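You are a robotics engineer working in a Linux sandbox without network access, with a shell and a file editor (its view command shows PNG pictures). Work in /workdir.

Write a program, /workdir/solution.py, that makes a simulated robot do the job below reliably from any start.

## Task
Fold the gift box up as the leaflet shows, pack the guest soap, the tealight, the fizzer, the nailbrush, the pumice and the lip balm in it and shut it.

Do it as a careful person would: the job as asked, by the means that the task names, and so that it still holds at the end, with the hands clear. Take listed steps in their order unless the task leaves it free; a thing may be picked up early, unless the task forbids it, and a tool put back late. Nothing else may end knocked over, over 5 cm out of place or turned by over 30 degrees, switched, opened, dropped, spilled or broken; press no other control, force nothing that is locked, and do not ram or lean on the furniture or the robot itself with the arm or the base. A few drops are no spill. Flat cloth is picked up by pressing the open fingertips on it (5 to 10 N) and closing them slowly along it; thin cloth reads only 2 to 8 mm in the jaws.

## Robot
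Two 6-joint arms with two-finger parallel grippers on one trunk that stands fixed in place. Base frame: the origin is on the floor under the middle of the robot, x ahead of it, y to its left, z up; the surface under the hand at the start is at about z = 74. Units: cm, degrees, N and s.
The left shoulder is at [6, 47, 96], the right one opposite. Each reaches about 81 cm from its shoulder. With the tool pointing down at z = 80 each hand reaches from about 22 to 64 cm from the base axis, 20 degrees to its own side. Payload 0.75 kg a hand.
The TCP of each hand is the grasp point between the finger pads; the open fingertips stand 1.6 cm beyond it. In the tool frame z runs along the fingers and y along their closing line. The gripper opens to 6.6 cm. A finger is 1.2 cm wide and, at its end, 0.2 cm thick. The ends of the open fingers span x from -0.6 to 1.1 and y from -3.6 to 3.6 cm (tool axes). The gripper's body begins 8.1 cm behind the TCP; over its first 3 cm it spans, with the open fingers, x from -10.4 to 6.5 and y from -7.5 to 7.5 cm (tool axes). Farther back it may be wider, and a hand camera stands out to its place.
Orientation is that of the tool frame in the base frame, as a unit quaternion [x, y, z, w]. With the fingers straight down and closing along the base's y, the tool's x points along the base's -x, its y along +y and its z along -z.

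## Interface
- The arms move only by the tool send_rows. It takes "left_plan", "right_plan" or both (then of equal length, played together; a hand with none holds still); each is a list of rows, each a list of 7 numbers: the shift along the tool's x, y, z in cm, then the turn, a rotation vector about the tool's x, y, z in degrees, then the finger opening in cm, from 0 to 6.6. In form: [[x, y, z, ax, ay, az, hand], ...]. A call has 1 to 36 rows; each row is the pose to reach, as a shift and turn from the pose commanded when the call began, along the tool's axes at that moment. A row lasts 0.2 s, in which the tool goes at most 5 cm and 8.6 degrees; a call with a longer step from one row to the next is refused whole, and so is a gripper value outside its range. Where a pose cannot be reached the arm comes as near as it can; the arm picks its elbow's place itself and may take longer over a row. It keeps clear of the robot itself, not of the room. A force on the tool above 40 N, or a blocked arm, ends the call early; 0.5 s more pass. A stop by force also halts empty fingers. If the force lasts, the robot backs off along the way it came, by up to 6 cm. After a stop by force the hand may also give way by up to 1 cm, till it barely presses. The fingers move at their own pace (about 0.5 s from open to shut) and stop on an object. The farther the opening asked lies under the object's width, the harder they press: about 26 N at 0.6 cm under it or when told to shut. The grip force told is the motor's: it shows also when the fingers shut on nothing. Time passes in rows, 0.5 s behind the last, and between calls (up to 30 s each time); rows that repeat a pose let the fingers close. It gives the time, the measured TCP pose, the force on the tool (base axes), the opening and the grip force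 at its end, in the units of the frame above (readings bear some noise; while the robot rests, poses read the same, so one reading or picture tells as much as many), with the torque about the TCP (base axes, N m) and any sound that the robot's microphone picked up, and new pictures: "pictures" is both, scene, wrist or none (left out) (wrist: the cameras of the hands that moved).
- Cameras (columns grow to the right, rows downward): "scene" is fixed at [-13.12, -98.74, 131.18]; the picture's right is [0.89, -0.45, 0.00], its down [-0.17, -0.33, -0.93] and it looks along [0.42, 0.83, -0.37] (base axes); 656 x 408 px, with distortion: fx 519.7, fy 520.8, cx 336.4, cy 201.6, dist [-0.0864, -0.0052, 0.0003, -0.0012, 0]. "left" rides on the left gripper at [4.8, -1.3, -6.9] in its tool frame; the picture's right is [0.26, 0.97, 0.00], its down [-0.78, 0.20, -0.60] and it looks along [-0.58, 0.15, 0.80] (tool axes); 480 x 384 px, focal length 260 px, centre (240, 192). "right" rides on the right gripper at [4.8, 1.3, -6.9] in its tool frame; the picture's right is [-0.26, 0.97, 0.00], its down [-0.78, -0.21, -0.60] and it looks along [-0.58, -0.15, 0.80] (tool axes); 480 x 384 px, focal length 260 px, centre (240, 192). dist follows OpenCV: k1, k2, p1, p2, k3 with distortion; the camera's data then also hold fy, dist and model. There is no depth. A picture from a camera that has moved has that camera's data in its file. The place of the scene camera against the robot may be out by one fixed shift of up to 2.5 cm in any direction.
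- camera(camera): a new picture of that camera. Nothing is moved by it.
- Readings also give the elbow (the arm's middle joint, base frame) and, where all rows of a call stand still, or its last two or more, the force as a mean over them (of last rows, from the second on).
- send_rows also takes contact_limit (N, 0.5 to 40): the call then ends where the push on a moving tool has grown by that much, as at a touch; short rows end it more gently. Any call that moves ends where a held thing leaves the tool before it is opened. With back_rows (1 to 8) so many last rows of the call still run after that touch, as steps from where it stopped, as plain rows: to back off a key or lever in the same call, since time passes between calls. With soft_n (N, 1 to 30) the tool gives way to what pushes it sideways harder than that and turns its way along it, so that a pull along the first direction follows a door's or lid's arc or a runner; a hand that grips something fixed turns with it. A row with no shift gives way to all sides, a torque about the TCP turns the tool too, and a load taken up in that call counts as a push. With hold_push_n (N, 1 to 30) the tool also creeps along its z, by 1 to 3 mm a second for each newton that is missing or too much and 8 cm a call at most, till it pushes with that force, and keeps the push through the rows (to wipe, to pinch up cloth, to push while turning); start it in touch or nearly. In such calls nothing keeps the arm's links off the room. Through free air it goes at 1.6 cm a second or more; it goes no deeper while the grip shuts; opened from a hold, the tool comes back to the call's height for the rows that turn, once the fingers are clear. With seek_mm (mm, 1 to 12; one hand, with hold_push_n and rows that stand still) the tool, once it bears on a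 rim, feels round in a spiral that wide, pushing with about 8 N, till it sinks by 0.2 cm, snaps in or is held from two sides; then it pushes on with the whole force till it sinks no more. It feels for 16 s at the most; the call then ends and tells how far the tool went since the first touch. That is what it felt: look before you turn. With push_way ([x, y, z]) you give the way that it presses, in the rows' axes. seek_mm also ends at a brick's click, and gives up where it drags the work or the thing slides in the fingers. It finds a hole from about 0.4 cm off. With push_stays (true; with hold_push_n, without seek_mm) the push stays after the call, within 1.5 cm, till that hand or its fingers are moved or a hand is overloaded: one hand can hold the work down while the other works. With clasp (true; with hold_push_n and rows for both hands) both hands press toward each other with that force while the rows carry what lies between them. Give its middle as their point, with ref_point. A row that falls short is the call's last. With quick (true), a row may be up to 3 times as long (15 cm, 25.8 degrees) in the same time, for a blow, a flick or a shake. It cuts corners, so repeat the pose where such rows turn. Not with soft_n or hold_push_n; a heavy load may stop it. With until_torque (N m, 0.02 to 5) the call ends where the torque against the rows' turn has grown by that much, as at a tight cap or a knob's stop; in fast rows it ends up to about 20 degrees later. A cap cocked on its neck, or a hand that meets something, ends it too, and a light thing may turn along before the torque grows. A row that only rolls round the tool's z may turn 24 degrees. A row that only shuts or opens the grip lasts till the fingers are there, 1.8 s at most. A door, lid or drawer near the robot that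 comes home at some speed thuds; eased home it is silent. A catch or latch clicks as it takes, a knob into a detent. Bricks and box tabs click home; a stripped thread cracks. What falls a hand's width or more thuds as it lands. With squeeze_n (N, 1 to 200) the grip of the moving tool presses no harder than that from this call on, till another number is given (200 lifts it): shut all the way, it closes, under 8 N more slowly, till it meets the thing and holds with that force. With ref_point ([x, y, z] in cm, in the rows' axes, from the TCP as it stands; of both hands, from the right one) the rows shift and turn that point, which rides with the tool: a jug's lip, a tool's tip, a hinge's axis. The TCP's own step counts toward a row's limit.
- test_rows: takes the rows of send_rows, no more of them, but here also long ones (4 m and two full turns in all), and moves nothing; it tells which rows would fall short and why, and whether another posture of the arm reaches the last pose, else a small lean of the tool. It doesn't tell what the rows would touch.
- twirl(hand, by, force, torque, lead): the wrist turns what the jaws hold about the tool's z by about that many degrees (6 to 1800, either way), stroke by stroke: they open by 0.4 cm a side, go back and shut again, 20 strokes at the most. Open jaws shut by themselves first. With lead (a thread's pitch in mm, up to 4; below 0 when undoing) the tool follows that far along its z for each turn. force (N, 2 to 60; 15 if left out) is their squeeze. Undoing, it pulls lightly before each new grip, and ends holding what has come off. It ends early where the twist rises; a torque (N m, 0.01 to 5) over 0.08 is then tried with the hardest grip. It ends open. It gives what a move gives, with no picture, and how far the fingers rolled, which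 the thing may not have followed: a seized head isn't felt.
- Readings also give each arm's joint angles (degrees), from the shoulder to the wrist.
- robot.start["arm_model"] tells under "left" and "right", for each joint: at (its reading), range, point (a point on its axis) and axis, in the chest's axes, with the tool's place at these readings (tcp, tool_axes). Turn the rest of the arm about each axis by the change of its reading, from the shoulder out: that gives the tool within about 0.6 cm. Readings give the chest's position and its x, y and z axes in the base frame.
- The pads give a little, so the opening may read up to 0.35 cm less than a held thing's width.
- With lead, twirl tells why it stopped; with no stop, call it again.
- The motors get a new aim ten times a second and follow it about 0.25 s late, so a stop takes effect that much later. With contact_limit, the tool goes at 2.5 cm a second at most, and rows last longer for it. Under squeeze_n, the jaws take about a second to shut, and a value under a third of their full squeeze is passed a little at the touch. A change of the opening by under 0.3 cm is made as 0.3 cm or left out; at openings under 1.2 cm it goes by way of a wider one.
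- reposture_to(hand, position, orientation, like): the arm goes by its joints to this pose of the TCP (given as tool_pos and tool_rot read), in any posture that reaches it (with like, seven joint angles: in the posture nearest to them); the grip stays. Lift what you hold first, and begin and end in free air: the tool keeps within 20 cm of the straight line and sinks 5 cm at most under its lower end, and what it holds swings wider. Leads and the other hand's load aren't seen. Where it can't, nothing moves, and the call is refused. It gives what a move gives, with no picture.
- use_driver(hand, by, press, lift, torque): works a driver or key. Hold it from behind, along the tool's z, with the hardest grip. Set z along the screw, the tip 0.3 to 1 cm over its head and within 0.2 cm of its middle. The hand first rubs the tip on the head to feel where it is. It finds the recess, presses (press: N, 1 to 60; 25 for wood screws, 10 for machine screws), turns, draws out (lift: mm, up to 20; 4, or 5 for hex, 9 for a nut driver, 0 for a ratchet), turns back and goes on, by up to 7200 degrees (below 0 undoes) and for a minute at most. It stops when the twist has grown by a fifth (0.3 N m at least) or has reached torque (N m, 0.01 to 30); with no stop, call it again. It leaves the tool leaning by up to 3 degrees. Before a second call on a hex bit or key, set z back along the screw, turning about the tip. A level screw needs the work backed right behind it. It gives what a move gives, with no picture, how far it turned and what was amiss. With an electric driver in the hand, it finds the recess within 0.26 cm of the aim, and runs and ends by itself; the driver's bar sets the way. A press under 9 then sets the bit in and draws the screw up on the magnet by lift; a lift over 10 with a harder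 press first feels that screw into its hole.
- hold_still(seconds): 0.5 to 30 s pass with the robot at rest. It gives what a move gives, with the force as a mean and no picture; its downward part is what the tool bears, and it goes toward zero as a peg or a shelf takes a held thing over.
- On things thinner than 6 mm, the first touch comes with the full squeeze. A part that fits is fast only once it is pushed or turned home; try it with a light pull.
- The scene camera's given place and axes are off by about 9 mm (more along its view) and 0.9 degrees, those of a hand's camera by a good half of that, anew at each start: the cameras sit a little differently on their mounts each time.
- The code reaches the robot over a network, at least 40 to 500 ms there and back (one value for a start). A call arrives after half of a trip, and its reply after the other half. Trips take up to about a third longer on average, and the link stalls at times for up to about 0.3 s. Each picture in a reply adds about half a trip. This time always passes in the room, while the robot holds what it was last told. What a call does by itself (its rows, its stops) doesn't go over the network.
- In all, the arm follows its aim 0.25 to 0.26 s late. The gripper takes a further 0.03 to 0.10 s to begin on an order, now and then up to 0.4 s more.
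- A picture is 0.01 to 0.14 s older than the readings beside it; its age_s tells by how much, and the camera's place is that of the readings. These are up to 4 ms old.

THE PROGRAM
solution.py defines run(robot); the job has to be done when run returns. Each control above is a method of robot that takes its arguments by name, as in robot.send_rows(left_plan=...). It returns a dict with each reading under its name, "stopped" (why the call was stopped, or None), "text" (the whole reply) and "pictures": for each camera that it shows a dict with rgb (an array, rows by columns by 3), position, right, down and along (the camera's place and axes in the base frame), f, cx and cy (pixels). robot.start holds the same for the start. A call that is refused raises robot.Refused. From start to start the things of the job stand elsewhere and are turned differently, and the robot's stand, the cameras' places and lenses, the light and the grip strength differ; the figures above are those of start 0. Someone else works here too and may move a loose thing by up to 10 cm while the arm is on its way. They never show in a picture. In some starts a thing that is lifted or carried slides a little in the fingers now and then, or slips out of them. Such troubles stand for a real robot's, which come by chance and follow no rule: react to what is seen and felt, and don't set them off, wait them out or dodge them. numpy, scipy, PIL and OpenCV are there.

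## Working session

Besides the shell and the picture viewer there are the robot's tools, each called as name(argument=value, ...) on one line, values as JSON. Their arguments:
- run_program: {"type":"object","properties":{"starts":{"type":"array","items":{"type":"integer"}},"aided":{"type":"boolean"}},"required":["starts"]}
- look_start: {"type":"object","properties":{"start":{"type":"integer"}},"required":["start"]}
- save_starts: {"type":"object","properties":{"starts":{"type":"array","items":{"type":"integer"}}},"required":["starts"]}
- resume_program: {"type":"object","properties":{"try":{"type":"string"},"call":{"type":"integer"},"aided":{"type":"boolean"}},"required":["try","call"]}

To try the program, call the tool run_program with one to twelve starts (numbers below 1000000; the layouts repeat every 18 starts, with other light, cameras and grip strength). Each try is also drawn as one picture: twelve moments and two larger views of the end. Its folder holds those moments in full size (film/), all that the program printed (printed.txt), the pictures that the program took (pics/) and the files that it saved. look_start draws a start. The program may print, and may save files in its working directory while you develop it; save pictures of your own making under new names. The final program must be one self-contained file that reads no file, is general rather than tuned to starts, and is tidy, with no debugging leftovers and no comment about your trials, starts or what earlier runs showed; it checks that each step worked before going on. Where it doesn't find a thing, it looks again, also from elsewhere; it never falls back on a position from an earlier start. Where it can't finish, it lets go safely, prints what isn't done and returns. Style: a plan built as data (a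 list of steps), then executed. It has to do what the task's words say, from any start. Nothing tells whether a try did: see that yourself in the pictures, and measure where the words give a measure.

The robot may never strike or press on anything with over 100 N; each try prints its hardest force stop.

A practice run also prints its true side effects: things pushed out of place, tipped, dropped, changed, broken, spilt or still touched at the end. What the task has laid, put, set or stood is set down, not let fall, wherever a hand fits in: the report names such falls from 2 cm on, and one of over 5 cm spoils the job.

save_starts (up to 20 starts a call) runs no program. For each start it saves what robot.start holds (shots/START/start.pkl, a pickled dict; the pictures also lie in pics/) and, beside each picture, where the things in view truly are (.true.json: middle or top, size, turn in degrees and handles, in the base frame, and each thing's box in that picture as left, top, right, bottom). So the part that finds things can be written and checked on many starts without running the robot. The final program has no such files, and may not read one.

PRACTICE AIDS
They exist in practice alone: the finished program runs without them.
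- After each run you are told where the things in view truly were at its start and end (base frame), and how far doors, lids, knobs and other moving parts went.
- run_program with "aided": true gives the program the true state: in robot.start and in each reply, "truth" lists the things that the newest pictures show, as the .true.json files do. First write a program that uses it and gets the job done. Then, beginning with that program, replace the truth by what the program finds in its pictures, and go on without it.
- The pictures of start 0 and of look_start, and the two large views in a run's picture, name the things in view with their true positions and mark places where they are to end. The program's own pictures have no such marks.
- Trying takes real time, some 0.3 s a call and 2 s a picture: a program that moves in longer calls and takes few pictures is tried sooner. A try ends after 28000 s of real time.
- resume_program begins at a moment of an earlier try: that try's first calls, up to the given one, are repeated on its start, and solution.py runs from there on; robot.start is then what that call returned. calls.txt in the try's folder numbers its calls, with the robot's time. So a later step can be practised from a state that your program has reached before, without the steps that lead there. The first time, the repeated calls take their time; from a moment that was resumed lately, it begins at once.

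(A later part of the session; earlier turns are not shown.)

```bash
cd /workdir && cat src/j_work.py src/l_plan.py
```

```text
# ---------------------------------------------------------------- moving among the things on the table

HOME = vec(25, -5, 90, 0, 80, 0)
MOST_FORCE = 38
UNCHARTED = vec(72, 0, 88), np.eye(3), vec(14, 40, 14)


class Bench:
    """Both hands at the box: what is known of the table, and the moves that all steps are made of."""

    def __init__(self, hands):
        self.hands = hands
        self.box = None
        self.doubts = dict.fromkeys(PANELS, 0.0)
        self.edge = 38.0
        self.leaflet = UNCHARTED
        self.wares = {}
        self.packed = {}
        self.holder = None
        self.depth = dict.fromkeys(hands.arms, 0.0)
        self.turned, self.tried = None, []

    def things(self, without=None):
        """What stands on the table beside the box, as blocks."""
        return [self.leaflet] + [WARES[name].block(place) for name, place in self.wares.items() if name != without]

    def blocks(self, spare=0.0):
        return [(middle, axes, half + spare) for middle, axes, half in self.box.blocks() + self.things()]

    # ------------------------------------------------------------ through free air

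    def leg(self, arm, begin, end, opening, blocks, want=1.5):
        """A course with some room between two postures, with the shoulder raised as far as it has to be, or None."""
        times = np.linspace(0, 1, 17)
        for lift in (0, 5, 12, 22, 32):
            course = begin + np.outer(times, end - begin) - np.outer(lift * np.sin(np.pi * times), (0, 1, 0, 0, 0, 0))
            tips, rots = map(np.array, zip(*map(arm.pose, course)))
            free = np.min([*room(tips, rots, opening, blocks), apart(tips, rots, opening, self.hands.other(arm))], 0)
            if np.all(free > np.minimum(want, np.minimum(free[0] + 4 * times, free[-1] + 4 - 4 * times)) - 0.05):
                return course

    def route(self, arm, q, opening, spare, want=1.5):
        """Rows that take an arm through free air to these readings, or None; the fingers move in the middle of the way."""
        blocks = self.blocks(spare)

        def ways_out(joints, gap):
            """Courses that lead from a posture into freer air."""
            yield [joints[None]]
            tip, rot = arm.pose(joints)
            for way in (6 * UP, -7 * rot[:, 2], 6 * UP - 8 * rot[:, 2], 14 * UP, 16 * UP - 12 * rot[:, 2],
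                        vec(6, 0, 12), vec(8, -8 * arm.sign, 8), vec(-5, -8 * arm.sign, 14)):
                there, margin = arm.reach(tip + way, rot)
                first = self.leg(arm, joints, there, gap, blocks, want) if margin > 0 else None
                if first is not None:
                    yield [first]
                    second = self.leg(arm, there, np.append(HOME[:5], there[5]), gap, blocks)
                    if second is not None:
                        yield [first, second]

        ends = [], []
        for options in zip_longest(ways_out(arm.aim, arm.opening), ways_out(q, opening)):
            for side, option in enumerate(options):
                if option is None:
                    continue
                ends[side].append(option)
                for out, back in product(*([option] if k == side else ends[k] for k in (0, 1))):
                    middle = self.leg(arm, out[-1][-1], back[-1][-1], max(opening, arm.opening), blocks)
                    if middle is not None:
                        parts = ([(course, arm.opening) for course in out] + [(middle, opening)]
                                 + [(course[::-1], opening) for course in back[::-1]])
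                        return [row for course, gap in parts if len(course) > 1
                                for row in self.hands.follow(arm, course, gap)]
        return self.route(arm, q, opening, spare, want - 0.7) if want > 0.5 else None

    def play(self, plans, rest=0, **options):
        if not self.hands.play(plans, rest, **options):
            raise Failed(self.hands.reply["stopped"] or "a hand fell short of its path")

    def travel(self, arm, q, opening, spare=0.0, picture=False):
        """Take an arm to these readings; the other one makes way unless it holds the box."""
        if self.holder and self.holder[0] is arm:
            self.let_go()
        self.hands.anchor(arm)
        rows, other = self.route(arm, q, opening, spare), self.hands.other(arm)
        if rows is None and not self.holder:
            self.hands.anchor(other)
            self.play({other: self.route(other, np.append(HOME[:5], other.aim[5]), other.opening, spare)})
            rows = self.route(arm, q, opening, spare)
        if rows is None:
            raise Failed("the %s hand finds no free way" % arm.name)
        self.play({arm: rows}, 2 * picture, pictures="wrist" if picture else None)

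    def park(self, arm):
        if np.abs(arm.aim - HOME)[:5].max() > 1:
            self.travel(arm, np.append(HOME[:5], arm.aim[5]), arm.opening)

    def withdraw(self, arm):
        """Open the fingers on what they hold and lift the hand out, the way that has the most room."""
        wanted = min(arm.gap + 1, WIDE_OPEN) if self.packed else WIDE_OPEN
        opening = max(arm.opening, wanted if arm.gap > 0.12 else 0)
        tip, rot = arm.pose()
        options = [(sum(min(room(tip + share * way, rot, opening, self.blocks())) for share in (0.3, 0.6, 1)), k, way)
                   for k, way in enumerate((6 * UP, -6 * rot[:, 2], 4 * UP - 3 * rot[:, 2], *(4 * UP + 3 * np.cross(UP, w)
                                            for w in (rot[:, 0], -rot[:, 0], rot[:, 1], -rot[:, 1]))))
                   if arm.reach(tip + way, rot)[1] > 0]
        arm.steady = False
        if options and min(room(tip, rot, opening, self.blocks())) < 3:
            self.hands.move(arm, [(tip, rot, opening)] * 3 + [(tip + max(options)[2], rot)], 5, squeeze_n=200)

    def recover(self):
        """Bring both hands into free air, the holding one last."""
        arms = sorted(self.hands.arms, key=lambda arm: arm.steady)
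        self.holder, self.depth = None, dict.fromkeys(arms, 0.0)
        for move, arm in product((self.withdraw, self.park), arms):
            with suppress(Failed, self.hands.robot.Refused):
                move(arm)

    # ------------------------------------------------------------ keeping the box in sight

    def expect(self, angles, doubt):
        self.box = self.box.bent(angles)
        self.doubts |= dict.fromkeys(angles, doubt)

    def glance(self, arm, search=False):
        """Follow the box in the picture that an arm's camera has now. Says whether it fits."""
        view = self.hands.view(arm)
        box, doubts, share = track(view, self.box, self.doubts, 0.7)
        if share < 0.5 and search:
            place = match_box(view.card_map(), self.box, view.camera[0], 13, 45)
            box, doubts, share = track(view, self.box.at(place), self.doubts, 1.2)
        if share >= 0.5:
            self.box, self.doubts = box, {name: doubt and max(doubt, 2.0) for name, doubt in doubts.items()}
        return share >= 0.5

    def look(self, *panels, busy=None):
        """Look at the box, from elsewhere if need be, till it is made out and the angles of some panels are known."""
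        arms = [arm for arm in self.hands.arms if arm is not busy and not arm.steady]
        used = []
        for _ in range(4):
            targets = np.concatenate([self.box.corners(name) for name in ("base", *panels)])
            options = []
            for arm in arms:
                q, eyes, seen = vantages(arm, self.hands.other(arm), targets, self.blocks(), (25, 32, 39))
                worth = seen.mean(1) - 0.002 * np.abs(q - arm.aim).max(1)
                for name in panels:
                    sight = self.box.on(name, PANELS[name].length) - eyes
                    worth += 15 * np.abs(sight @ self.box.frame(name)[1][:, 0]) / np.sum(sight ** 2, 1) / len(panels)
                for eye in used:
                    worth -= np.exp(-np.linalg.norm(eyes - eye, axis=1) / 10)
                options += [(worth.max(), arm, q[worth.argmax()], eyes[worth.argmax()])] if len(q) else []
            if not options:
                break
            _, arm, q, eye = max(options, key=lambda option: option[0])
            used.append(eye)
            self.travel(arm, q, WIDE_OPEN, picture=True)
            if self.glance(arm, search=True) and all(self.doubts[name] < 5 for name in panels):
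                return
        raise Failed("the box is not made out")

    def arrive(self, arm, stroke, turn_of_hand):
        """Take a hand to the start of a stroke, and make sure that the box still lies where it did."""
        planned = self.box.place
        self.enter(arm, stroke, turn_of_hand, picture=True)
        if not self.glance(arm):
            self.look()
            self.check_place(planned)
            if not self.holder:
                self.park(self.hands.other(arm))
            self.enter(arm, stroke, turn_of_hand)
        self.check_place(planned)

    def check_place(self, planned):
        if np.linalg.norm(wrap(self.box.place - planned) / (1.5, 1.5, 8)) > 1:
            raise Failed("the box has moved")

    def scout(self, arm, targets, count, ranges):
        """Views from which an arm's camera covers some points of the table."""
        q, _, seen = vantages(arm, self.hands.other(arm), targets, self.blocks(), ranges)
        wanted = np.ones(len(targets))
        for _ in range(min(count, len(q))):
            k = (seen @ wanted / len(targets) - 0.0006 * np.abs(q - arm.aim).max(1)).argmax()
            self.travel(arm, q[k], WIDE_OPEN, picture=True)
            wanted[seen[k]] *= 0.2
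            seen[np.abs(q - q[k]).max(1) < 25] = False
            yield self.hands.view(arm)

    # ------------------------------------------------------------ in touch

    def aim(self, arm, stroke, turn_of_hand, touch):
        tip, rot = stroke.pose(touch, turn_of_hand)
        return *arm.pressing(tip + self.depth[arm] * UP, rot, touch.force), touch.opening

    def run(self, arm, stroke, turn_of_hand, touches, speed=5.0, rest=1, **options):
        """Play touches of a stroke, while the holding hand leans against their level push."""
        plans = {arm: []}
        for touch in touches:
            rows = self.hands.line(arm, [self.aim(arm, stroke, turn_of_hand, touch)], speed, (plans[arm] or [None])[-1])
            plans[arm] += rows
            if self.holder and self.holder[0] is not arm:
                other, hold, held = self.holder
                press = hold.touches[-1]
                press = press._replace(force=press.force - touch.force * (0.6, 0.6, 0))
                begin = plans[other][-1][0] if plans.setdefault(other, []) else other.aim
                end = other.reach(*self.aim(other, hold, held, press)[:2])[0]
                plans[other] += [(begin + (end - begin) * (k + 1) / len(rows), other.opening) for k in range(len(rows))]
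        self.play({mover: rows for mover, rows in plans.items()
                   if mover is arm or max(np.abs(q - mover.aim).max() for q, _ in rows) > 0.15}, rest, **options)

    def miss(self, arm, stroke, touch):
        """How far the fingertip is from where a touch wants it."""
        tip, rot = arm.pose()
        return tip - self.depth[arm] * UP - stroke.pose(touch, touch.pitch.T @ rot)[0]

    def steps_to(self, arm, stroke, turn_of_hand, touch):
        """Touches that lead to one in steps so short that the robot is not stopped if the fingertip cannot follow."""
        shares = np.linspace(0, 1, 11)
        for _ in range(4):
            step = self.aim(arm, stroke, turn_of_hand, touch)[0] - arm.goal[0]
            forces = np.outer(shares, np.linalg.solve(arm.softness(), step)) - arm.force
            share = shares[np.linalg.norm(forces, axis=1) < MOST_FORCE].max(initial=0)
            if share:
                yield touch._replace(point=touch.point - (1 - share) * step)
            if share in (0, 1):
                return

    def drive(self, arm, stroke, turn_of_hand, touches):
        """Play touches one by one and adapt the push so that the fingertip keeps up."""
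        extra = 0.0
        for k, touch in enumerate(touches + touches[-1:] * 4):
            for part in self.steps_to(arm, stroke, turn_of_hand, touch.harder(extra)):
                self.run(arm, stroke, turn_of_hand, [part], 6.0, 0)
            way = unit(touch.force)
            lag = -self.miss(arm, stroke, touch) @ way
            extra = np.clip(extra + 0.6 * lag / (way @ arm.softness() @ way), -0.7 * np.linalg.norm(touch.force), 14)
            if k >= len(touches) - 1 and lag < 0.25:
                break

    def run_both(self, workers, pairs):
        """Play pairs of touches with both arms, each with its stroke and its hand's turn."""
        plans = {arm: [(arm.aim, 0)] for arm, _, _ in workers}
        for pair in pairs:
            for (arm, stroke, turn_of_hand), touch in zip(workers, pair):
                end = arm.reach(*self.aim(arm, stroke, turn_of_hand, touch)[:2])[0]
                plans[arm] += [(q, 0) for q in np.linspace(plans[arm][-1][0], end, 4)[1:]]
        self.play(plans, 1)

    def enter(self, arm, stroke, turn_of_hand, **options):
        first = stroke.touches[0]
        self.travel(arm, arm.reach(*stroke.pose(first, turn_of_hand))[0], first.opening, **options)

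    def let_go(self):
        """The holding hand leaves the box."""
        if self.holder:
            arm, hold, turn_of_hand = self.holder
            self.park(self.hands.other(arm))
            arm.steady, self.holder = False, None
            self.run(arm, hold, turn_of_hand, [hold.touches[-2], hold.touches[-3], hold.touches[1]], 8, 0)
        self.depth = dict.fromkeys(self.hands.arms, 0.0)

    # ------------------------------------------------------------ bringing the box to where the hands can work

    def can_go(self, place):
        """Whether the box stays on the table and off the other things, at a place and on its way there."""
        rim = (edge_points(self.box, np.arange(0, len(EDGE_POINTS), 4))[0] - self.box.point(0, 0))
        step = vec(*(place - self.box.place)[:2], wrap(place[2] - self.box.place[2]))
        gaps = [distance(rim @ rot_z(share * step[2]).T + self.box.point(0, 0) + share * step * (1, 1, 0),
                         self.things()).min() for share in np.linspace(0, 1, 7)]
        return place[0] > self.edge + 6.5 and min(gaps) >= min(gaps[0], 1.0)

    def ferry(self, place):
        """The best worth, arm, stroke and turn of the hand with which the box is taken to a place."""
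        sides = [side for side in ("right side", "left side") if self.box.angles[side] > 75]
        options = [(0.0, None, None, None)]
        for arm, stroke in product(self.hands.arms, [carrying(self.box, side, place) for side in sides]
                                   or [sliding(self.box, place)]):
            turns, worth = rank(arm, stroke, self.things())
            options += [(worth[0], arm, stroke, turns[0])] if len(turns) else []
        return max(options, key=lambda option: option[0])

    def station(self, worth_at, liked):
        """A place that the box can be taken to, near a liked one, that is worth more than the present one, or None.
        The liked one is given for a lid toward the robot's right."""
        here, flat = self.box.place, max(self.box.angles["right side"], self.box.angles["left side"]) <= 75
        places = np.array(list(product(np.arange(34, 52, 1.5), np.arange(-15, 16, 2.5), np.arange(140, 221, 10.0))))
        costs = np.linalg.norm((places - liked) / (2, 5, 12), axis=1)
        if cos(here[2]) > 0:
            places = places * (1, -1, -1) + (0, 0, 180)
        if flat:
            costs[np.abs(wrap(places[:, 2] - here[2])) > np.abs(wrap(places[:, 2] - here[2])).min()] = np.inf
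            places[:, 2] = here[2]
        costs += 0.3 * np.linalg.norm(wrap(places - here) / (2, 5, 12), axis=1)
        costs[np.linalg.norm(wrap(places - here) / (1, 1, 5), axis=1) < 1] = np.inf
        best, tried = (worth_at(self.box) + 0.03, None), 0
        while best[0] < 0.33 and tried < 40 and np.isfinite(costs.min()):
            place = places[costs.argmin()]
            costs[costs.argmin()] = np.inf
            if self.can_go(place):
                tried += 1
                worth = worth_at(self.box.at(place))
                if worth > best[0] and self.ferry(place)[0] > 0.1:
                    best = worth, place
                costs += (0.8 if worth < 0.1 else 0.2) * np.exp(-np.sum((wrap(places - place) / (2, 5, 12)) ** 2, 1))
        return best[1]

    def shift(self, place):
        _, arm, stroke, turn_of_hand = self.ferry(place)
        self.park(self.hands.other(arm))
        self.arrive(arm, stroke, turn_of_hand)
        touches = stroke.touches[1:]
        self.run(arm, stroke, turn_of_hand, touches[:1], 8, 1)
        self.run(arm, stroke, turn_of_hand, touches[1:2], 8, 0)
        self.run(arm, stroke, turn_of_hand, touches[2:3], 3, 3)
        begin = arm.pose()[0]
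        try:
            self.run(arm, stroke, turn_of_hand, touches[3:-2], 4, 2)
        finally:
            done = np.linalg.norm(arm.pose()[0] - begin) / (np.linalg.norm(touches[-3].point - touches[2].point) + 1e-6)
            self.box = self.box.at(place if done > 0.8 else self.box.place + done * wrap(place - self.box.place))
        self.run(arm, stroke, turn_of_hand, touches[-2:-1], 3, 2)
        self.run(arm, stroke, turn_of_hand, touches[-1:], 8, 0)
        self.look()

    def settle(self, worth_at, liked):
        """Leave the box where it is if the place is worth enough, else take it to a better one."""
        self.let_go()
        for enough in (0.25, 0.15, 0.1):
            place = None if worth_at(self.box) >= enough else self.station(worth_at, liked)
            if place is None:
                return
            self.shift(place)

    def prepare(self, make, liked):
        """Bring the box to where the stroke and a hold that make gives can be done, put the hold on and bring the
        working hand to its start. Gives that arm and its turn, which is unlike those that failed at this step."""
        @cache
        def shared(box):
            work, holds = make(box)
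            if work is None:
                return 0, None
            fresh = np.ones(len(work.turns), bool)
            for failed in self.tried:
                fresh &= np.einsum("nij,ij->n", work.turns, rot_z(box.place[2]) @ failed) < 1 + 2 * cos(12)
            work = work._replace(turns=work.turns[fresh])
            holds = [hold for hold in holds if hold.touches[-1].point[0] > self.edge + 1]
            return *cast(self.hands.arms, work, holds, self.things()), work

        self.settle(lambda box: shared(box)[0], liked)
        if shared(self.box)[1] is None:
            self.tried = []
            raise Failed("no way is found for the hands")
        _, arm, turn_of_hand, held, hold, work = shared(self.box)
        other = self.hands.other(arm)
        self.turned = rot_z(-self.box.place[2]) @ turn_of_hand
        self.park(arm)
        self.arrive(other, hold, held)
        shift = self.box.point(0, 0) - hold.touches[0].box.point(0, 0)
        hold = hold._replace(touches=[touch._replace(point=touch.point + shift) for touch in hold.touches])
        self.run(other, hold, held, hold.touches[1:2] * 2 + hold.touches[-3:-2], 10)
        self.run(other, hold, held, hold.touches[-2:], 3)
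        self.holder, other.steady, other.drag = (other, hold, held), True, np.zeros(6)
        self.run(other, hold, held, hold.touches[-1:], rest=0)
        self.arrive(arm, work, turn_of_hand)
        return arm, turn_of_hand


# ---------------------------------------------------------------- the plan

class Step(NamedTuple):
    what: str
    action: Callable
    arguments: tuple = ()


MIDDLE = 40, 0, 180
SIDE = Fold(0, 1.2, ((3, 0), (6, 0)), 168, 86)
WING = Fold(-0.8, 1.5, ((3, 17), (3, 14), (0, 13)), 168, 89)
FLAP = Fold(0, 1.5, ((0, 15), (0, 13.5)), 118, 58)
SLOTS = {"guest soap": (-4.6, 3.0, 90), "tealight": (5.5, -2.4, 0), "fizzer": (1.1, -2.4, 0),
         "nailbrush": (0.0, 3.0, 90), "pumice": (4.7, 3.0, 90), "lip balm": (-4.3, -3.0, 0)}


def make_plan(box):
    """The steps of the job. Each fold names the place of the box at which the arms reach it best."""
    near, far = ("right", "left") if cos(box.place[2]) < 0 else ("left", "right")
    return [
        Step("fold up the near side", fold_up, (near + " side", SIDE, (42, 0, 180))),
        Step("fold up the far side", fold_up, (far + " side", SIDE, (37, 0, 180))),
        *(Step("turn in the %s front ear" % side, turn_in, (side + " front ear", MIDDLE)) for side in (far, near)),
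        Step("roll the front wall over and lock it", lock_front, (MIDDLE,)),
        *(Step("turn in the %s back ear" % side, turn_in, (side + " back ear", MIDDLE)) for side in (far, near)),
        Step("fold the far wing of the lid", fold_up, (far + " wing", WING, (40, 8, 170))),
        Step("fold the flap of the lid", fold_up, ("flap", FLAP, (40, 8, 175))),
        Step("fold the near wing of the lid", fold_up, (near + " wing", WING, (40, 10, 188))),
        Step("raise the back wall", raise_back, (near + " wing", MIDDLE)),
        *(Step("pack the " + name, pack, (name, slot)) for name, slot in SLOTS.items()),
        Step("shut the lid", shut_lid, (MIDDLE,))]


def attempt(bench, step, tries=6):
    """Do a step; after a trouble get the hands clear, look again and go on from what is seen."""
    bench.tried = []
    for count in range(tries):
        bench.turned = None
        try:
            if count and bench.box:
                bench.look(*(name for name, doubt in bench.doubts.items() if doubt > 5))
            step.action(bench, *step.arguments)
            return True
        except (Failed, bench.hands.robot.Refused) as trouble:
            print("Trying to %s: %s." % (step.what, trouble))
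            bench.tried += [] if bench.turned is None else [bench.turned]
            bench.recover()
    return False


def finish(bench):
    bench.let_go()
    for arm in bench.hands.arms:
        bench.park(arm)


def run(robot):
    bench = Bench(Hands(robot))
    if not attempt(bench, Step("find the box and the things", chart_table)):
        print("Nothing is done: the box was not found.")
        return
    plan = make_plan(bench.box)
    while plan and attempt(bench, plan[0]):
        plan.pop(0)
    attempt(bench, Step("take the hands clear", finish), 1)
    print("Not done: %s." % "; ".join(step.what for step in plan) if plan else "The box is folded, packed and shut.")
```

```bash
cd /workdir && cat src/h_stroke.py src/i_folds.py
```

```text
# ---------------------------------------------------------------- strokes: fingertip paths with forces

NONE = np.zeros(3)


class Touch(NamedTuple):
    """A fingertip's place on a path, the box as it is then, the force, the way into what is touched, the opening,
    the hand's turn from that of the stroke, and how far up the finger the card may bear."""
    point: np.ndarray
    box: Box
    force: np.ndarray = NONE
    into: np.ndarray = -UP
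    opening: float = 0.0
    pitch: np.ndarray = np.eye(3)
    span: float = 0.0

    def harder(self, extra):
        return self._replace(force=self.force + extra * unit(self.force))


class Stroke(NamedTuple):
    """A path, the turns of the hand that may do it, the way its working finger faces (none if both work alike),
    the panels it works on, by how much the fingers may be short of room, and the range that each joint wants spare."""
    touches: list
    turns: np.ndarray
    facing: np.ndarray = UP
    panels: tuple = ()
    slack: float = 1e-3
    spare: float = 28.0

    def pose(self, touch, turns):
        """The fingertips' pose at a touch, for one turn of the hand or many."""
        side = -np.sign(turns[..., 1] @ self.facing)[..., None]
        rots = touch.pitch @ turns
        x, y, z = np.moveaxis(touch.into @ rots, -1, 0)
        thick = np.maximum(y * side[..., 0], 0) if touch.opening > 0 else np.abs(y)
        flank = np.maximum(0.21 * x, -0.35 * x) + 0.41 * thick - z
        bulge = 0.47 * np.abs(x) + 0.26 * thick + touch.span * np.maximum(flank, 0)
        return touch.point - side * rots[..., 1] * touch.opening / 2 - touch.into * bulge[..., None], rots


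def ramps(facing, tilts, yaws=(0,), spins=range(-50, 51, 5)):
    """Turns of the hand in which the inner face of a finger looks a level way, tilted up like a ramp."""
    down = [np.array([[0, s, 0], [s, 0, 0], [0, 0, -1]]) for s in (1, -1)]
    return np.array([rot_z(heading(facing) + yaw) @ rot_y(-tilt) @ rot_x(spin) @ hand
                     for tilt in tilts for yaw in yaws for spin in spins for hand in down])


def pointers(leans, toward=(1, 0), spread=180):
    """Turns of the hand in which the fingers lean toward a level way, give or take a spread."""
    return np.array([leaning(heading(toward) + azimuth, lean, roll) for lean in leans
                     for azimuth in np.arange(-spread, spread + 1, 15) for roll in range(-180, 180, 20)])


def swept(stroke, turn_of_hand, arm=None):
    """The balls of a hand along a stroke; with an arm, where it is told to be as it presses."""
    balls = []
    for touch in stroke.touches:
        pose, shape = stroke.pose(touch, turn_of_hand), hand_balls(touch.opening)
        pose = arm.pressing(*pose, touch.force) if arm and touch.force.any() else pose
        balls.append(np.column_stack([placed(shape, *pose), shape[:, 3]]))
    return np.concatenate(balls)


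def rank(arm, stroke, things):
    """The turns of the hand in which an arm can do a stroke, best first, with how good each is (0 to 1)."""
    turns, worth = stroke.turns, np.ones(len(stroke.turns))
    for touch in stroke.touches:
        worth = np.minimum(worth, arm.reach(*stroke.pose(touch, turns))[1] / (0.9 * stroke.spare) - 0.11)
    for touch in stroke.touches:
        turns, worth = turns[worth > 0], worth[worth > 0]
        fine, rough = room(*stroke.pose(touch, turns), touch.opening, touch.box.blocks() + things,
                           touch.box.blocks(stroke.panels) + things)
        worth = np.minimum(worth, np.minimum((fine / stroke.slack + 1) / 2, rough / 2))
    turns, worth = turns[worth > 0], worth[worth > 0]
    order = np.argsort(-worth, kind="stable")
    return turns[order], worth[order]


def cast(arms, work, holds, things):
    """Share a stroke and one of some holds, the earlier the better, out between the arms.
    Gives the worth, the working arm, both hands' turns and the hold."""
    best = 0, None, None, None, None
    for arm, other in (arms, arms[::-1]):
        turns, worth = rank(arm, work, things)
        paths = {}
        for place, hold in enumerate(holds):
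            liking = 0.8 ** place
            if not len(turns) or liking * worth[0] <= best[0]:
                break
            held, held_worth = rank(other, hold, things)
            shape = hand_balls(hold.touches[-1].opening)
            balls = placed(shape, *hold.pose(hold.touches[-1], held))
            for k in np.unique(np.geomspace(1, len(turns), 16).astype(int) - 1):
                if not len(held) or liking * worth[k] <= best[0]:
                    break
                if k not in paths:
                    paths[k] = np.concatenate([swept(work, turns[k]), swept(work, turns[k], arm) - (0, 0, 0, 1.5)])
                gaps = (cdist(balls.reshape(-1, 3), paths[k][:, :3]) - paths[k][:, 3]).min(1).reshape(len(held), -1)
                both = liking * np.minimum(np.minimum(held_worth, worth[k]), (gaps - shape[:, 3]).min(1) / 3)
                if both.max() > best[0]:
                    best = both.max(), arm, turns[k], held[both.argmax()], hold
    return best


# ---------------------------------------------------------------- the strokes that fold the box

def torque(panel, angle, rest=0.0):
    """What a crease resists with at an angle, in N cm; up to where it was bent before, it is a spring."""
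    rest = max(rest, 0.0)
    before = 13 + rest / 0.6
    return (PANELS[panel].half * np.interp(max(angle, before), (13, 90, 160), (3.2, 3.5, 5.6))
            * np.clip((angle - rest) / (before - rest), 0.05, 1))


def bearing(box, point, rise, force, states):
    """The touches of a hold: open fingers above a point shut and press on it, clear of the box in some states."""
    return [Touch(point + rise * UP, box, opening=WIDE_OPEN), Touch(point + rise * UP, box),
            *(Touch(point + 0.7 * UP, state) for state in (*states, box)),
            Touch(point, box, -5 * UP), Touch(point, box, -force * UP)]


def holding(box, x, y, force, states=()):
    """Shut fingers that press the card to the table."""
    return Stroke(bearing(box, box.point(x, y, CARD), 8, force, states), pointers((20, 30, 38)))


def sliding(box, place):
    """Shut fingers press on the middle of the flat blank and draw it over the table."""
    end = box.at(place)
    begin, stop = box.point(0, 5, CARD), end.point(0, 5, CARD)
    pull = 2.5 * unit(stop - begin) - 7 * UP
    return Stroke([*bearing(box, begin, 8, 7, ())[:3], Touch(begin, box, -7 * UP),
                   Touch(begin, box, pull), Touch(stop, end, pull), Touch(stop, end, -7 * UP),
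                   Touch(stop + 0.7 * UP, end), Touch(stop + 7 * UP, end)], pointers((20, 30, 38)))


def carrying(box, side, place):
    """The fingers take a standing side and lead the box over the table."""
    def at(share, opening, out=2.4):
        spin = share * wrap(place[2] - box.place[2])
        state = box.at((*(box.place + share * (place - box.place))[:2], box.place[2] + spin))
        return Touch(state.on(side, 2.4) + (out - 2.4) * UP, state, opening=opening, pitch=rot_z(spin))

    touches = [at(0, WIDE_OPEN, 9), at(0, 3, 8), at(0, 3), *(at(share, 0.01) for share in np.linspace(0, 1, 5)), at(1, 3), at(1, 3, 8)]
    return Stroke(touches, ramps(box.way(1, 0), (0,), spins=range(-40, 41, 5)), NONE, (side,))


def prying(box, panel, along, hinge, push, overhang):
    """A finger slides up to a flat panel's edge, sinks its pad below it, pushes on it, lifts it and lets it down.
    Where the edge hangs over that of the table, the finger sinks without being pressed."""
    length, away = PANELS[panel].length, 1.3
    out = box.bent({hinge: 0, panel: 0}).frame(panel)[1][:, 0]
    edge = box.on(panel, length, along, -CARD / 2) * (1, 1, 0) + TABLE * UP
    lever = (edge - box.frame(hinge)[0]) @ out
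    down, sink = (5, 5) if overhang else (2, 20)
    touches = [Touch(edge + away * out + 6 * UP, box), Touch(edge + away * out + UP, box),
               Touch(edge + away * out, box, -6 * UP), Touch(edge + 0.6 * out, box, -(down + 1) * UP - 4 * out),
               *(Touch(edge, box, -force * UP - push * out) for force in (down, sink, down))]
    for a in (4, 8, 12, 17, 24, 32):
        state = box.bent({hinge: box.angles[hinge] + a})
        point = edge + state.on(panel, length, along) - box.on(panel, length, along)
        touches.append(Touch(point, state, (torque(hinge, a) / lever + 4 - down - push * sin(a)) * UP - push * out,
                             pitch=turn(min(1.5 * a, 15) * np.cross(UP, out))))
    touches += [touches[-1]._replace(force=NONE), Touch(point + (away + 1.2) * out, box),
                Touch(edge + (away + 0.2) * out + 2 * UP, box)]
    touches = [touch._replace(opening=WIDE_OPEN) for touch in touches]
    return Stroke(touches, ramps(-out, (5,)), -out, (panel,))


def bending(box, panel, along, under, angle):
    """A finger gets so far under a panel's raised edge, carries it up and over, and goes back."""
    length, begin = PANELS[panel].length, box.angles[panel]
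    out = box.bent({panel: 0}).frame(panel)[1][:, 0]

    def at(a, share=1.0):
        state = box.bent({panel: a})
        normal = state.frame(panel)[1][:, 2]
        if a < 90:
            point = state.on(panel, length, along, -CARD / 2)
            return Touch(point - UP * min(under, point[2] - TABLE - 0.1), state, share * torque(panel, a, begin) / length * normal)
        return Touch(state.on(panel, length - under, along, -CARD / 2), state,
                     share * torque(panel, a, begin) / (length - under + 0.3) * normal, normal)

    first = at(min(begin, 89), 0).point
    start = [Touch(first + 1.5 * out + 6 * UP, box), Touch(first + 1.5 * out, box), Touch(first, box, -5 * out)]
    over = [at(a) for a in (30, 45, 60, 75) if a > begin + 5] + [at(a) for a in np.linspace(90, angle, 5)]
    back = [at(angle - 25, 0.5), at(angle - 50, 0.2), at(angle - 80, 0), at(angle - 100, 0)]
    back.append(back[-1]._replace(point=back[-1].point + 5 * UP))
    touches = [touch._replace(opening=WIDE_OPEN) for touch in start + over + back]
    return Stroke(touches, ramps(-out, (8, 14, 20, 28), (0, -12, 12)), -out, (panel,))


def sweeping(box, ear, angle):
    """Shut fingers push an ear round its upright crease, low and far out so that its side stays, and go back."""
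    side, radius = PANELS[ear].parent, PANELS[ear].length - 1.3

    def at(a, away=0.0, push=1.0):
        state = box.bent({ear: a})
        crease, axes = state.frame(ear)
        point = crease + radius * axes[:, 0] - (CARD / 2 + away) * axes[:, 2]
        return Touch(point - 0.9 * UP, state, push * torque(ear, a, begin) / radius * axes[:, 2], axes[:, 2], span=1.8)

    begin = box.angles[ear]
    first, last = at(begin, 1.5, 0), at(angle - 85, 0.8, 0)
    touches = [at(a) for a in np.linspace(begin + 5, angle, 8)] + [at(angle - 25, 0, 0.5), at(angle - 50, 0, 0), last]
    touches = [first._replace(point=first.point + 6 * UP), first, *touches]
    done = box.bent({ear: 90, side: 90})
    inward, end = done.frame(side)[1][:, 2], np.sign(PANELS[ear].crease[1]) * 6.3
    for along, off, force in ((1.7 * end, 2, 0), (end, 2, 0), (end, CARD / 2, 4), (end, 2, 0)):
        touches.append(Touch(done.on(side, 3.2, along, -off), done, force * inward, inward, span=1.8))
    touches.append(touches[-1]._replace(point=touches[-1].point + 5 * UP))
    return Stroke(touches, pointers((30, 38, 45), -box.bent({ear: 0}).frame(ear)[1][:, 0], 15), UP, (ear, side))


def rolling(box, ease=0.0):
    """One finger raises the front wall and turns the inner wall over, while the other bears inward on the front wall;
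    then they pinch the two together. A wall that is half rolled already is taken between the fingers instead.
    The front wall leans out a little, and by the ease more, while the inner wall passes over the ears."""
    out = box.way(0, -1)
    under, rest = box.point(0, -17.3, 0.3), box.angles["wall top"] + box.angles["inner wall"]

    def tilted(angle):
        return turn(angle * np.cross(UP, out))

    def round_wall(wall, away, back=0.0):
        now = box.bent({"front wall": wall})
        outer = now.on("front wall", 3, 0, -CARD / 2 - away)
        return Touch(outer + tilted(40) @ (back * UP - WIDE_OPEN * out), now, opening=WIDE_OPEN, pitch=tilted(40))

    if rest > 45:
        begin = box.angles["front wall"]
        touches = [*(round_wall(begin, 0.85, back) for back in (9, 4, 0)),
                   *(round_wall(wall, 0) for wall in np.linspace(begin, 88, 4))]
    else:
        touches = [Touch(under + 1.5 * out + 6 * UP, box, pitch=tilted(40)),
                   Touch(under + 1.5 * out, box, pitch=tilted(40)), Touch(under, box, -2 * out, pitch=tilted(40))]
        for wall, opening in ((25, 0), (40, 1.5), (55, 3.0), (72, 4.5)):
            now = box.bent(rolled(wall, 13))
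            touches.append(Touch(now.on("inner wall", 4.63, 0, -CARD / 2) - 1.6 * UP, now,
                                 3.3 * now.frame("inner wall")[1][:, 2], -UP, opening, tilted(40)))
    folds = (30, 90, 40), (50, 88, 40), (70, 86, 35), (90, 86, 25), (110, 87, 10), (128, 89, 0), (143, 90, 0)
    for fold, wall, tilt in folds[sum(int(rest > passed) for passed in (45, 55)):]:
        now = box.bent(rolled(wall - ease * (60 < fold < 120), fold))
        lever = np.interp(fold, (30, 110, 143), (3.3, 3.4, 4.4))
        normal, point = now.frame("inner wall")[1][:, 2], now.on("inner wall", lever, 0, -CARD / 2)
        force = 24 / lever * normal * torque("inner wall", fold, rest) / torque("inner wall", fold)
        opening = (((now.on("front wall", 4, 0, -CARD / 2) - point) @ out) / cos(tilt)
                   + np.interp(fold, (30, 50, 110), (2, 1.2, 0)))
        if fold > 90:
            force = force * UP - (3 if fold < 120 else 5) * out
        touches.append(Touch(point, now, force, normal, opening, tilted(tilt)))
    for opening, press in ((3.3, 7), (2.5, 2), (1.8, 0), (1.2, 0)):
        touches.append(Touch(box.point(0, opening - 7.55, CARD), now, -press * UP - 4 * out, opening=opening))
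    return Stroke(touches, ramps(out, (0,), spins=range(-30, 31, 5)), out, ("front wall", "wall top", "inner wall"))


def astride(box, height, opening, down=0.0, out=0.0, tilt=0.0):
    """The fingers on both sides of the doubled front wall; with a tilt the inner one is the higher."""
    return Touch(box.point(0, opening / 2 - 7.15, height), box, box.way(0, -out, -down), opening=opening,
                 pitch=turn(box.way(tilt, 0)))


def on_front(box, height, force=0.0):
    """Shut fingers on the front wall's top, or above it."""
    return Touch(box.point(0, -6.85, 5.1 + height), box, -force * UP)


def on_lid(box, wall, lid, reach, force, away=0.0):
    """Shut fingers that press on the lid's outer face."""
    state = box.bent({"back wall": wall, "lid": lid})
    normal = state.frame("lid")[1][:, 2]
    return Touch(state.on("lid", reach, 0, -CARD / 2 - away), state, force * normal, normal)


def on_flap(box, lid, flap, away=0.0):
    """Shut fingers with the flap's end on their back, where it can slide."""
    state, rest, length = box.bent({"back wall": 90, "lid": lid, "flap": flap}), box.angles["flap"], PANELS["flap"].length
    end = state.on("flap", length, 0, -CARD / 2)
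    below = min(np.interp(flap, (rest, 100), (0.8, 1.6)), end[2] - TABLE - 5.1)
    return Touch(end + box.way(0, 0.35 * below - away, 0.3 * away - below), state,
                 (not away) * torque("flap", flap, rest) / length * box.way(0, 0.95, 0.3), box.way(0, 1))


def under_lid(box, wall, lid, force, away=0.0):
    """Shut fingers with the lid's end on their back."""
    state = box.bent({"back wall": wall, "lid": lid})
    point = state.on("lid", PANELS["lid"].length, 0, -CARD / 2) + box.way(0, away - 1, -2.3)
    return Touch(np.maximum(point, (-np.inf, -np.inf, TABLE + 0.1)), state, force * state.frame("lid")[1][:, 2])


def hoisting(box, wing):
    """The fingers take a wing and swing the lid up by it, so that the back wall's crease bends and not the lid's."""
    facing = box.way(1, 0)

    def at(wall, opening, out=2.2, force=0.0):
        state = box.bent({"back wall": wall, "lid": box.angles["lid"] + force})
        axes = state.frame("lid")[1]
        return Touch(state.on(wing, out, 1.2) - facing * opening / 2, state, force * (axes[:, 2] + axes[:, 0]), -UP, opening,
                     turn(0.5 * wall * facing))

    begin = box.angles["back wall"]
    touches = [at(begin, 3, 8), at(begin, 3), at(begin, 0.01)]
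    touches += [at(wall, 0.01, force=2.5) for wall in np.linspace(begin + 8, 62, 6)]
    touches += [at(48, 0.01), at(32, 0.01), at(32, 3), at(32, 3, 8)]
    return Stroke(touches, ramps(facing, (0,), spins=range(-35, 36, 5)), facing, (wing,))


def uprighting(box):
    """The way up from where the lid rests: under its end and down its face, till the back wall stands."""
    wall, lid = box.angles["back wall"], box.angles["lid"]
    first = under_lid(box, wall, lid, 0, 3.5) if wall + lid < 60 else on_lid(box, wall, lid, 11.5, 0, 2)
    touches = [first._replace(point=first.point + box.way(0, 2, 8)), first]
    touches += [under_lid(box, slope - lid - 4, lid + 4, 1.5) for slope in (40, 54) if slope > wall + lid + 4]
    touches += [on_lid(box, slope - lid - 6, lid + 6, reach, force)
                for slope, reach, force in ((68, 11.5, 2), (78, 9, 2.5), (86, 7, 3)) if slope > wall + lid + 6]
    return touches + [on_lid(box, 90, lid + 10, 5, 4), on_lid(box, 90, max(lid + 14, 25), 4.5, 6)]


def raising(box):
    """Shut fingers raise the lid till the back wall stands, and let it sink back."""
    touches = uprighting(box)
    touches += [on_lid(box, 75, 8, 7, 1), on_lid(box, 62, 6, 11.5, 0), under_lid(box, 42, 5, 0, 3)]
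    touches.append(touches[-1]._replace(point=touches[-1].point + box.way(0, 2, 8)))
    return Stroke(touches, pointers((46, 52, 58), box.way(0, -1), 30), UP, ("lid", "flap"))


def steadying(box, x, force, states):
    """Shut fingers that press on the front wall's top from outside."""
    return Stroke(bearing(box, box.point(x, -7.25, 5.0), 5, force, states), pointers((32, 38, 44), box.way(0, 1), 45))


def lowering(box):
    """Shut fingers push the lid from behind till the back wall stands and the lid is half way down."""
    wall, lid = box.angles["back wall"], box.angles["lid"]
    if lid < 25:
        return uprighting(box) + [on_lid(box, 90, angle, reach, force)
                                  for angle, reach, force in ((35, 6, 5), (43, 8, 4), (47, 9.3, 3.5))]
    first, end = on_lid(box, wall, lid, 3, 0, 2), max(lid + 4, 47)
    return [first._replace(point=first.point + box.way(0, 2, 6)), first,
            *(on_lid(box, wall + share * (90 - wall), lid + share * (end - lid), 3, 5 * share)
              for share in np.linspace(0, 1, 5)), on_lid(box, 90, end, 6, 4), on_lid(box, 90, end, 9.3, 3.5)]


def tucking(box, fold):
    """Touches on the lid and on its flap: the flap is folded back so far, and both go down till it is at the wall."""
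    begin, rest = box.angles["lid"], box.angles["flap"]
    states = [(begin, flap, 0.5) for flap in np.linspace(rest, fold, 6)[1:]]
    states += [(lid, fold, 0.75) for lid in (60, 65, 70) if lid > begin + 2]
    pairs = []
    for lid, flap, share in states:
        tuck = on_flap(box, lid, flap)
        moment = np.cross(tuck.force, tuck.point - tuck.box.frame("lid")[0]) @ box.way(1, 0)
        pairs.append((pressing(box, lid, share * (torque("lid", lid) + moment) / 9), tuck))
    return pairs


def leaving(box):
    """Touches on the lid, which goes on down, and of the fingers that draw back from its flap."""
    return [(pressing(box, lid, 8.5), Touch(box.point(0, y, z), box, box.way(0, push), box.way(0, 1)))
            for lid, y, z, push in ((73, -5.2, 5.1, 7), (75, -5.3, 5.1, 7), (76, -5.7, 5.2, 6), (78, -6.1, 5.4, 5),
                                    (80, -6.6, 5.7, 3), (82, -7.4, 6.2, 0), (84, -9, 7.5, 0))]


def pressing(box, lid, force, away=0.0):
    return on_lid(box, 90, lid, 9, force, away)


def patting(box):
    """Shut fingers press the lid home, lightly, so that their tips do not catch in the card."""
    touches = [pressing(box, 93, force, away) for force, away in ((0, 6), (0, 2.5), (3.5, 0), (0, 1), (0, 6))]
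    return Stroke(touches, pointers((38, 46, 54)), UP, ("lid", "flap", "back wall"))


def shutting(box):
    touches = lowering(box) + [pressing(box, 60, 8), pressing(box, 77, 8)] + patting(box).touches[2:]
    return Stroke(touches, pointers((46, 52, 58), box.way(0, -1), 30), UP, ("lid", "flap", "back wall"))


def handling(box, point, turns, opening):
    """The fingers come down on both sides of a point of a floor."""
    return Stroke([Touch(point + rise * UP, box, opening=opening) for rise in (8.5, 3, 0.35)], turns, NONE, (), 0.5, 14)
```

```bash
cd /workdir && cat dev/build.py dev/harness.py; grep -n "options" src/g_table.py; grep -n "swing\|HAND_CORNERS" src/*.py
```

```text
# usage: build.py "python settings or file" [run:checkpoint ...]
import sys,glob,base64,zlib,pickle,os
src=''.join(open(f).read() for f in sorted(glob.glob('/workdir/src/*.py')))
state=[]
for a in sys.argv[2:]:
    run,ck=a.split(':'); raw=open(f'/workdir/runs/{run}/ck_{ck}.pkl','rb').read(); state.append(base64.b64encode(zlib.compress(raw)).decode())
    print(run,'resume call',pickle.loads(raw)['n'])
extra=open(sys.argv[1]).read() if os.path.exists(sys.argv[1]) else sys.argv[1]
out=src+'\nSTATE=%r\n'%state+open('/workdir/dev/harness.py').read()+'\n'+extra+'\n'
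compile(out,'solution.py','exec'); open('/workdir/solution.py','w').write(out)
import pickle, base64, zlib, time, traceback, builtins
np.set_printoptions(suppress=True, linewidth=200, precision=2)
LOG=[]; VIEWS=[]; OFF=np.zeros(3); ASSIST=False; UNTIL=None; STEPS=None; BRIEF=[]; STEP=-1; SPY=()
def note(*a): LOG.append('%d %.0f '%(REC.n,REC.t)+' '.join(map(str,a)))
def print(*a): note('##',*a); BRIEF.append('%d '%REC.n+' '.join(map(str,a)).replace('Trying to ','')[:110])
def tname(p): return p.replace(' wing',' lid wing').replace('flap','lid flap')
ab=lambda k:''.join(w[0] for w in k.split()).upper() if ' ' in k else k
class Rec:
    def __init__(s, robot, n0=0):
        s.robot=robot; s.start=robot.start; s.Refused=robot.Refused; s.log=[]; s.n=n0; s.truth={}; s.fresh={}; s.hands=None; s.t=0; s._old={}
        s.eat(robot.start)
    def eat(s, r):
        s.t=r.get('time',s.t)
        if r.get('truth') and r.get('pictures'):
            s.fresh={t['name'].replace('gift box ',''):t for t in r['truth']}; s.truth.update(s.fresh)
    def __getattr__(s, k):
        f=getattr(s.robot,k)
        def g(**kw):
            spy=k=='send_rows' and STEP in SPY
            if spy: kw['pictures']='both'
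            try: r=f(**kw)
            except s.Refused as e: note('REFUSED',k,e); raise
            s.n+=1; s.eat(r)
            e=dict(n=s.n,call=k,kw=kw,reply={a:b for a,b in r.items() if a not in('pictures','truth')},pics=list(r.get('pictures',{})))
            if s.hands is not None: e['arms']={a.name:dict(aim=a.aim.copy(),cal=a.calibration.copy(),drag=a.drag.copy()) for a in s.hands.arms}
            s.log.append(e)
            x=[l for l in r.get('text','').split('\n') if l and (not l.startswith(('left','right','time','chest','taken','stops so','stopped')) or 'reach' in l)]
            if r.get('stopped') or x: note('!!',(r.get('stopped') or '')[:90],x)
            if spy and s.hands is not None: note('spy',s.news(),s.where())
            return r
        return g
    def where(s):
        t=s.truth.get('gift box')
        if not t: return ''
        p=vec(*t['centre'][:2],t['yaw'])+OFF; R=rot_z(p[2])
        return 'box %s '%p.round(1)+' '.join('%s %s F%s'%(a.name[0],((a.pose(np.array(s.log[-1]['reply'][a.name+'_joint angles'])[[0,1,3,4,5,6]])[0]-vec(*p[:2],74))@R).round(1),(np.array(s.log[-1]['reply'][a.name+'_wrist_force'])@R).round()) for a in s.hands.arms)
    def news(s):
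        now={ab(k):'%.0f'%(t['now']+0.01) for k,t in sorted(s.fresh.items()) if 'now' in t}
        out=' '.join('%s=%s'%(k,v) for k,v in now.items() if abs(float(s._old.get(k,0))-float(v))>0.9); s._old.update(now); return out
def true_box(b):
    t=REC.fresh.get('gift box'); place=vec(*t['centre'][:2],t['yaw'])+OFF if t else None
    return place,{p:REC.fresh[tname(p)]['now'] for p in PANELS if 'now' in REC.fresh.get(tname(p),{})}
_view=Hands.view
def _logged(self,arm):
    v=_view(self,arm)
    VIEWS.append(dict(n=REC.n,arm=arm.name,joints=arm.joints.copy(),gap=arm.gap,cal=arm.calibration.copy(),png=cv2.imencode('.png',v.rgb)[1].tobytes(),f=v.focal,c=v.centre,truth=dict(REC.truth),fresh=list(REC.fresh),off=OFF.copy(),other=self.other(arm).joints.copy()))
    return v
Hands.view=_logged
_track=track; SHARES=[]
def track(*a):
    r=_track(*a); SHARES.append(round(r[2],2)); return r
_glance=Bench.glance
def glance(b,arm,search=False):
    before=b.box; doubts=dict(b.doubts); SHARES.clear(); ok=_glance(b,arm,search)
    VIEWS[-1].update(prior=(before.place,before.angles,doubts),post=(b.box.place,b.box.angles,dict(b.doubts)),search=search)
    place,ang=true_box(b); s='glance %s%s #%d %s'%(arm.name[0],'*'*search,len(VIEWS)-1,SHARES)
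    s+=' '+' '.join('%s=%.0f~%.0f'%(ab(p),b.box.angles[p],b.doubts[p]) for p in PANELS if doubts[p]>4 or abs(b.box.angles[p]-before.angles[p])>3)
    if place is not None:
        e=wrap(b.box.place-place); bad={p:a for p,a in ang.items() if abs(a-b.box.angles[p])>5}
        s+=' err %s | %s'%(e.round(1),REC.news())
        if bad: s+=' BAD '+' '.join('%s %.0f/%.0f'%(ab(p),b.box.angles[p],a) for p,a in bad.items())
        if ASSIST:
            if np.hypot(*e[:2])>0.7 or abs(e[2])>2.5: b.box=b.box.at(place); s+=' SETPLACE'
            bad|={p:a for p,a in ang.items() if b.doubts[p]>4.9}
            b.box=b.box.bent(bad); b.doubts|={p:2.0 for p in bad}; ok=True
    else: s+=' at %s'%b.box.place.round(1)
    note(s); return ok
Bench.glance=glance
_shift=Bench.shift
def shift(b,place): note('shift',b.box.place.round(1),'->',place.round(1)); _shift(b,place)
Bench.shift=shift
_prep=Bench.prepare
def prepare(b,make,liked):
    arm,T=_prep(b,make,liked); note('prepared',arm.name,'q',arm.aim.round(),'hold',b.holder[0].aim.round()); return arm,T
Bench.prepare=prepare
_miss=Bench.miss
def miss(b,arm,stroke,touch):
    m=_miss(b,arm,stroke,touch); note('   miss',(m@rot_z(b.box.place[2])).round(2),'F',(arm.force@rot_z(b.box.place[2])).round()); return m
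Bench.miss=miss
_sight=sight_ware
def sight_ware(b,views,name,*a):
    r=_sight(b,views,name,*a); t=REC.fresh.get(name); VIEWS[-1]['ware']=name
    note('sight #%d'%(len(VIEWS)-1),name,r,b.wares.get(name),t and (vec(*t['centre'][:2],t['yaw'])+OFF).round(1),sorted(round(c,1) for c,m,p in find_wares.options if m==name)); return r
_held=Haul.held_by
def held_by(h,arm): note('gap %.2f of %.1f'%(arm.gap,h.width)); return _held(h,arm)
Haul.held_by=held_by
def checkpoint(b,name,index):
    h=b.holder and (b.hands.arms.index(b.holder[0]),[(t.point,t.force) for t in b.holder[1].touches],tuple(b.holder[1][1:]),b.holder[2])
    st=dict(n=REC.n,arms=[dict(a.__dict__) for a in b.hands.arms],place=b.box.place,angles=b.box.angles,holder=h,depth=list(b.depth.values()),off=OFF.copy(),index=index,first=FIRST,
        rest={k:v for k,v in b.__dict__.items() if k not in('hands','box','holder','depth')})
    pickle.dump(st,open('ck_%s.pkl'%name,'wb'))
def begin(robot):
    global REC,FIRST
    sts=[pickle.loads(zlib.decompress(base64.b64decode(s))) for s in STATE]
    now=np.array([np.array(robot.start[n+'_joint angles'])[[0,1,3,4,5,6]] for n in('left','right')])
    st=min(sts,key=lambda s:np.abs(np.array([a['joints'] for a in s['arms']])-now).sum()) if sts and robot.start['time']>1 else None
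    REC=Rec(robot,st['n'] if st else 0); hands=Hands(REC); REC.hands=hands; b=Bench(hands)
    if st:
        for a,d in zip(hands.arms,st['arms']): a.__dict__.update(d)
        b.__dict__.update(st['rest']); b.box=Box(st['place'],st['angles']); b.depth=dict(zip(hands.arms,st['depth'])); OFF[:]=st['off']; FIRST=st['first']
        if st['holder']:
            i,t,rest,held=st['holder']; b.holder=hands.arms[i],Stroke([Touch(p,b.box,f) for p,f in t],*rest),held
    return b,st
def save(b):
    pickle.dump(REC.log,open('log.pkl','wb')); open('log.txt','w').write('\n'.join(LOG)+'\n')
    pickle.dump(dict(views=VIEWS,cal={a.name:a.calibration for a in b.hands.arms}),open('views.pkl','wb'))
    builtins.print('\n'.join(BRIEF[-5:]))
def run(robot):
    global FIRST,STEP
    t0=time.time(); b,st=begin(robot); k=-1
    try:
        if not st:
            if not attempt(b,Step('find',chart_table)): return
            FIRST=b.box.place; VIEWS[0]['place']=FIRST; g=REC.truth.get('gift box')
            if g: OFF[:]=wrap(FIRST-vec(*g['centre'][:2],g['yaw']))
            note('charted',FIRST,'off',OFF,'edge',b.edge,'leaflet',b.leaflet[0],{n[:3]:p.round(1).tolist() for n,p in b.wares.items()})
        plan=make_plan(Box(FIRST))
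        for k in range(st['index'] if st else 0,min(st['index']+STEPS,len(plan)) if st and STEPS else UNTIL or len(plan)):
            STEP=k; checkpoint(b,str(k),k); note('== step',k,plan[k].what)
            if not attempt(b,plan[k],TRIES): break
        else: k+=1; checkpoint(b,str(k),k)
        attempt(b,Step('clear',finish),1)
    except Exception: print(traceback.format_exc()[-700:]); BRIEF.append(LOG[-1][-400:])
    finally:
        BRIEF.append('reached step %d, call %d, t %.0f, real %.0f'%(k,REC.n,REC.t,time.time()-t0)); save(b)
TRIES=6
121:    options = []
132:            options.append((costs.min() + 10 * (0.9 - share), name, place))
135:    for cost, name, place in sorted(options, key=lambda option: option[0]):
138:    find_wares.options = options
src/c_hands.py:2:HAND_CORNERS = np.array([(x, y, z) for x, y in ((-10.8, 2.5), (-10.8, -2.5), (6.1, 2.5), (6.1, -2.5), (-2, 7.5), (2, 7.5),
src/c_hands.py:57:    def swing(self, arm, q, opening, start=None, above=TABLE + 7):
src/c_hands.py:63:            return tip[2] + (HAND_CORNERS @ rot[2]).min()
src/g_survey.py:120:    corners = tips[:, None] + HAND_CORNERS @ rots.transpose(0, 2, 1)
src/g_survey.py:144:        hands.play({arm: hands.swing(arm, postures[arm][k], WIDE_OPEN) for arm in hands.arms}, 2, pictures="wrist")
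src/i_folds.py:190:    """The fingers take a wing and swing the lid up by it, so that the back wall's crease bends and not the lid's."""
```

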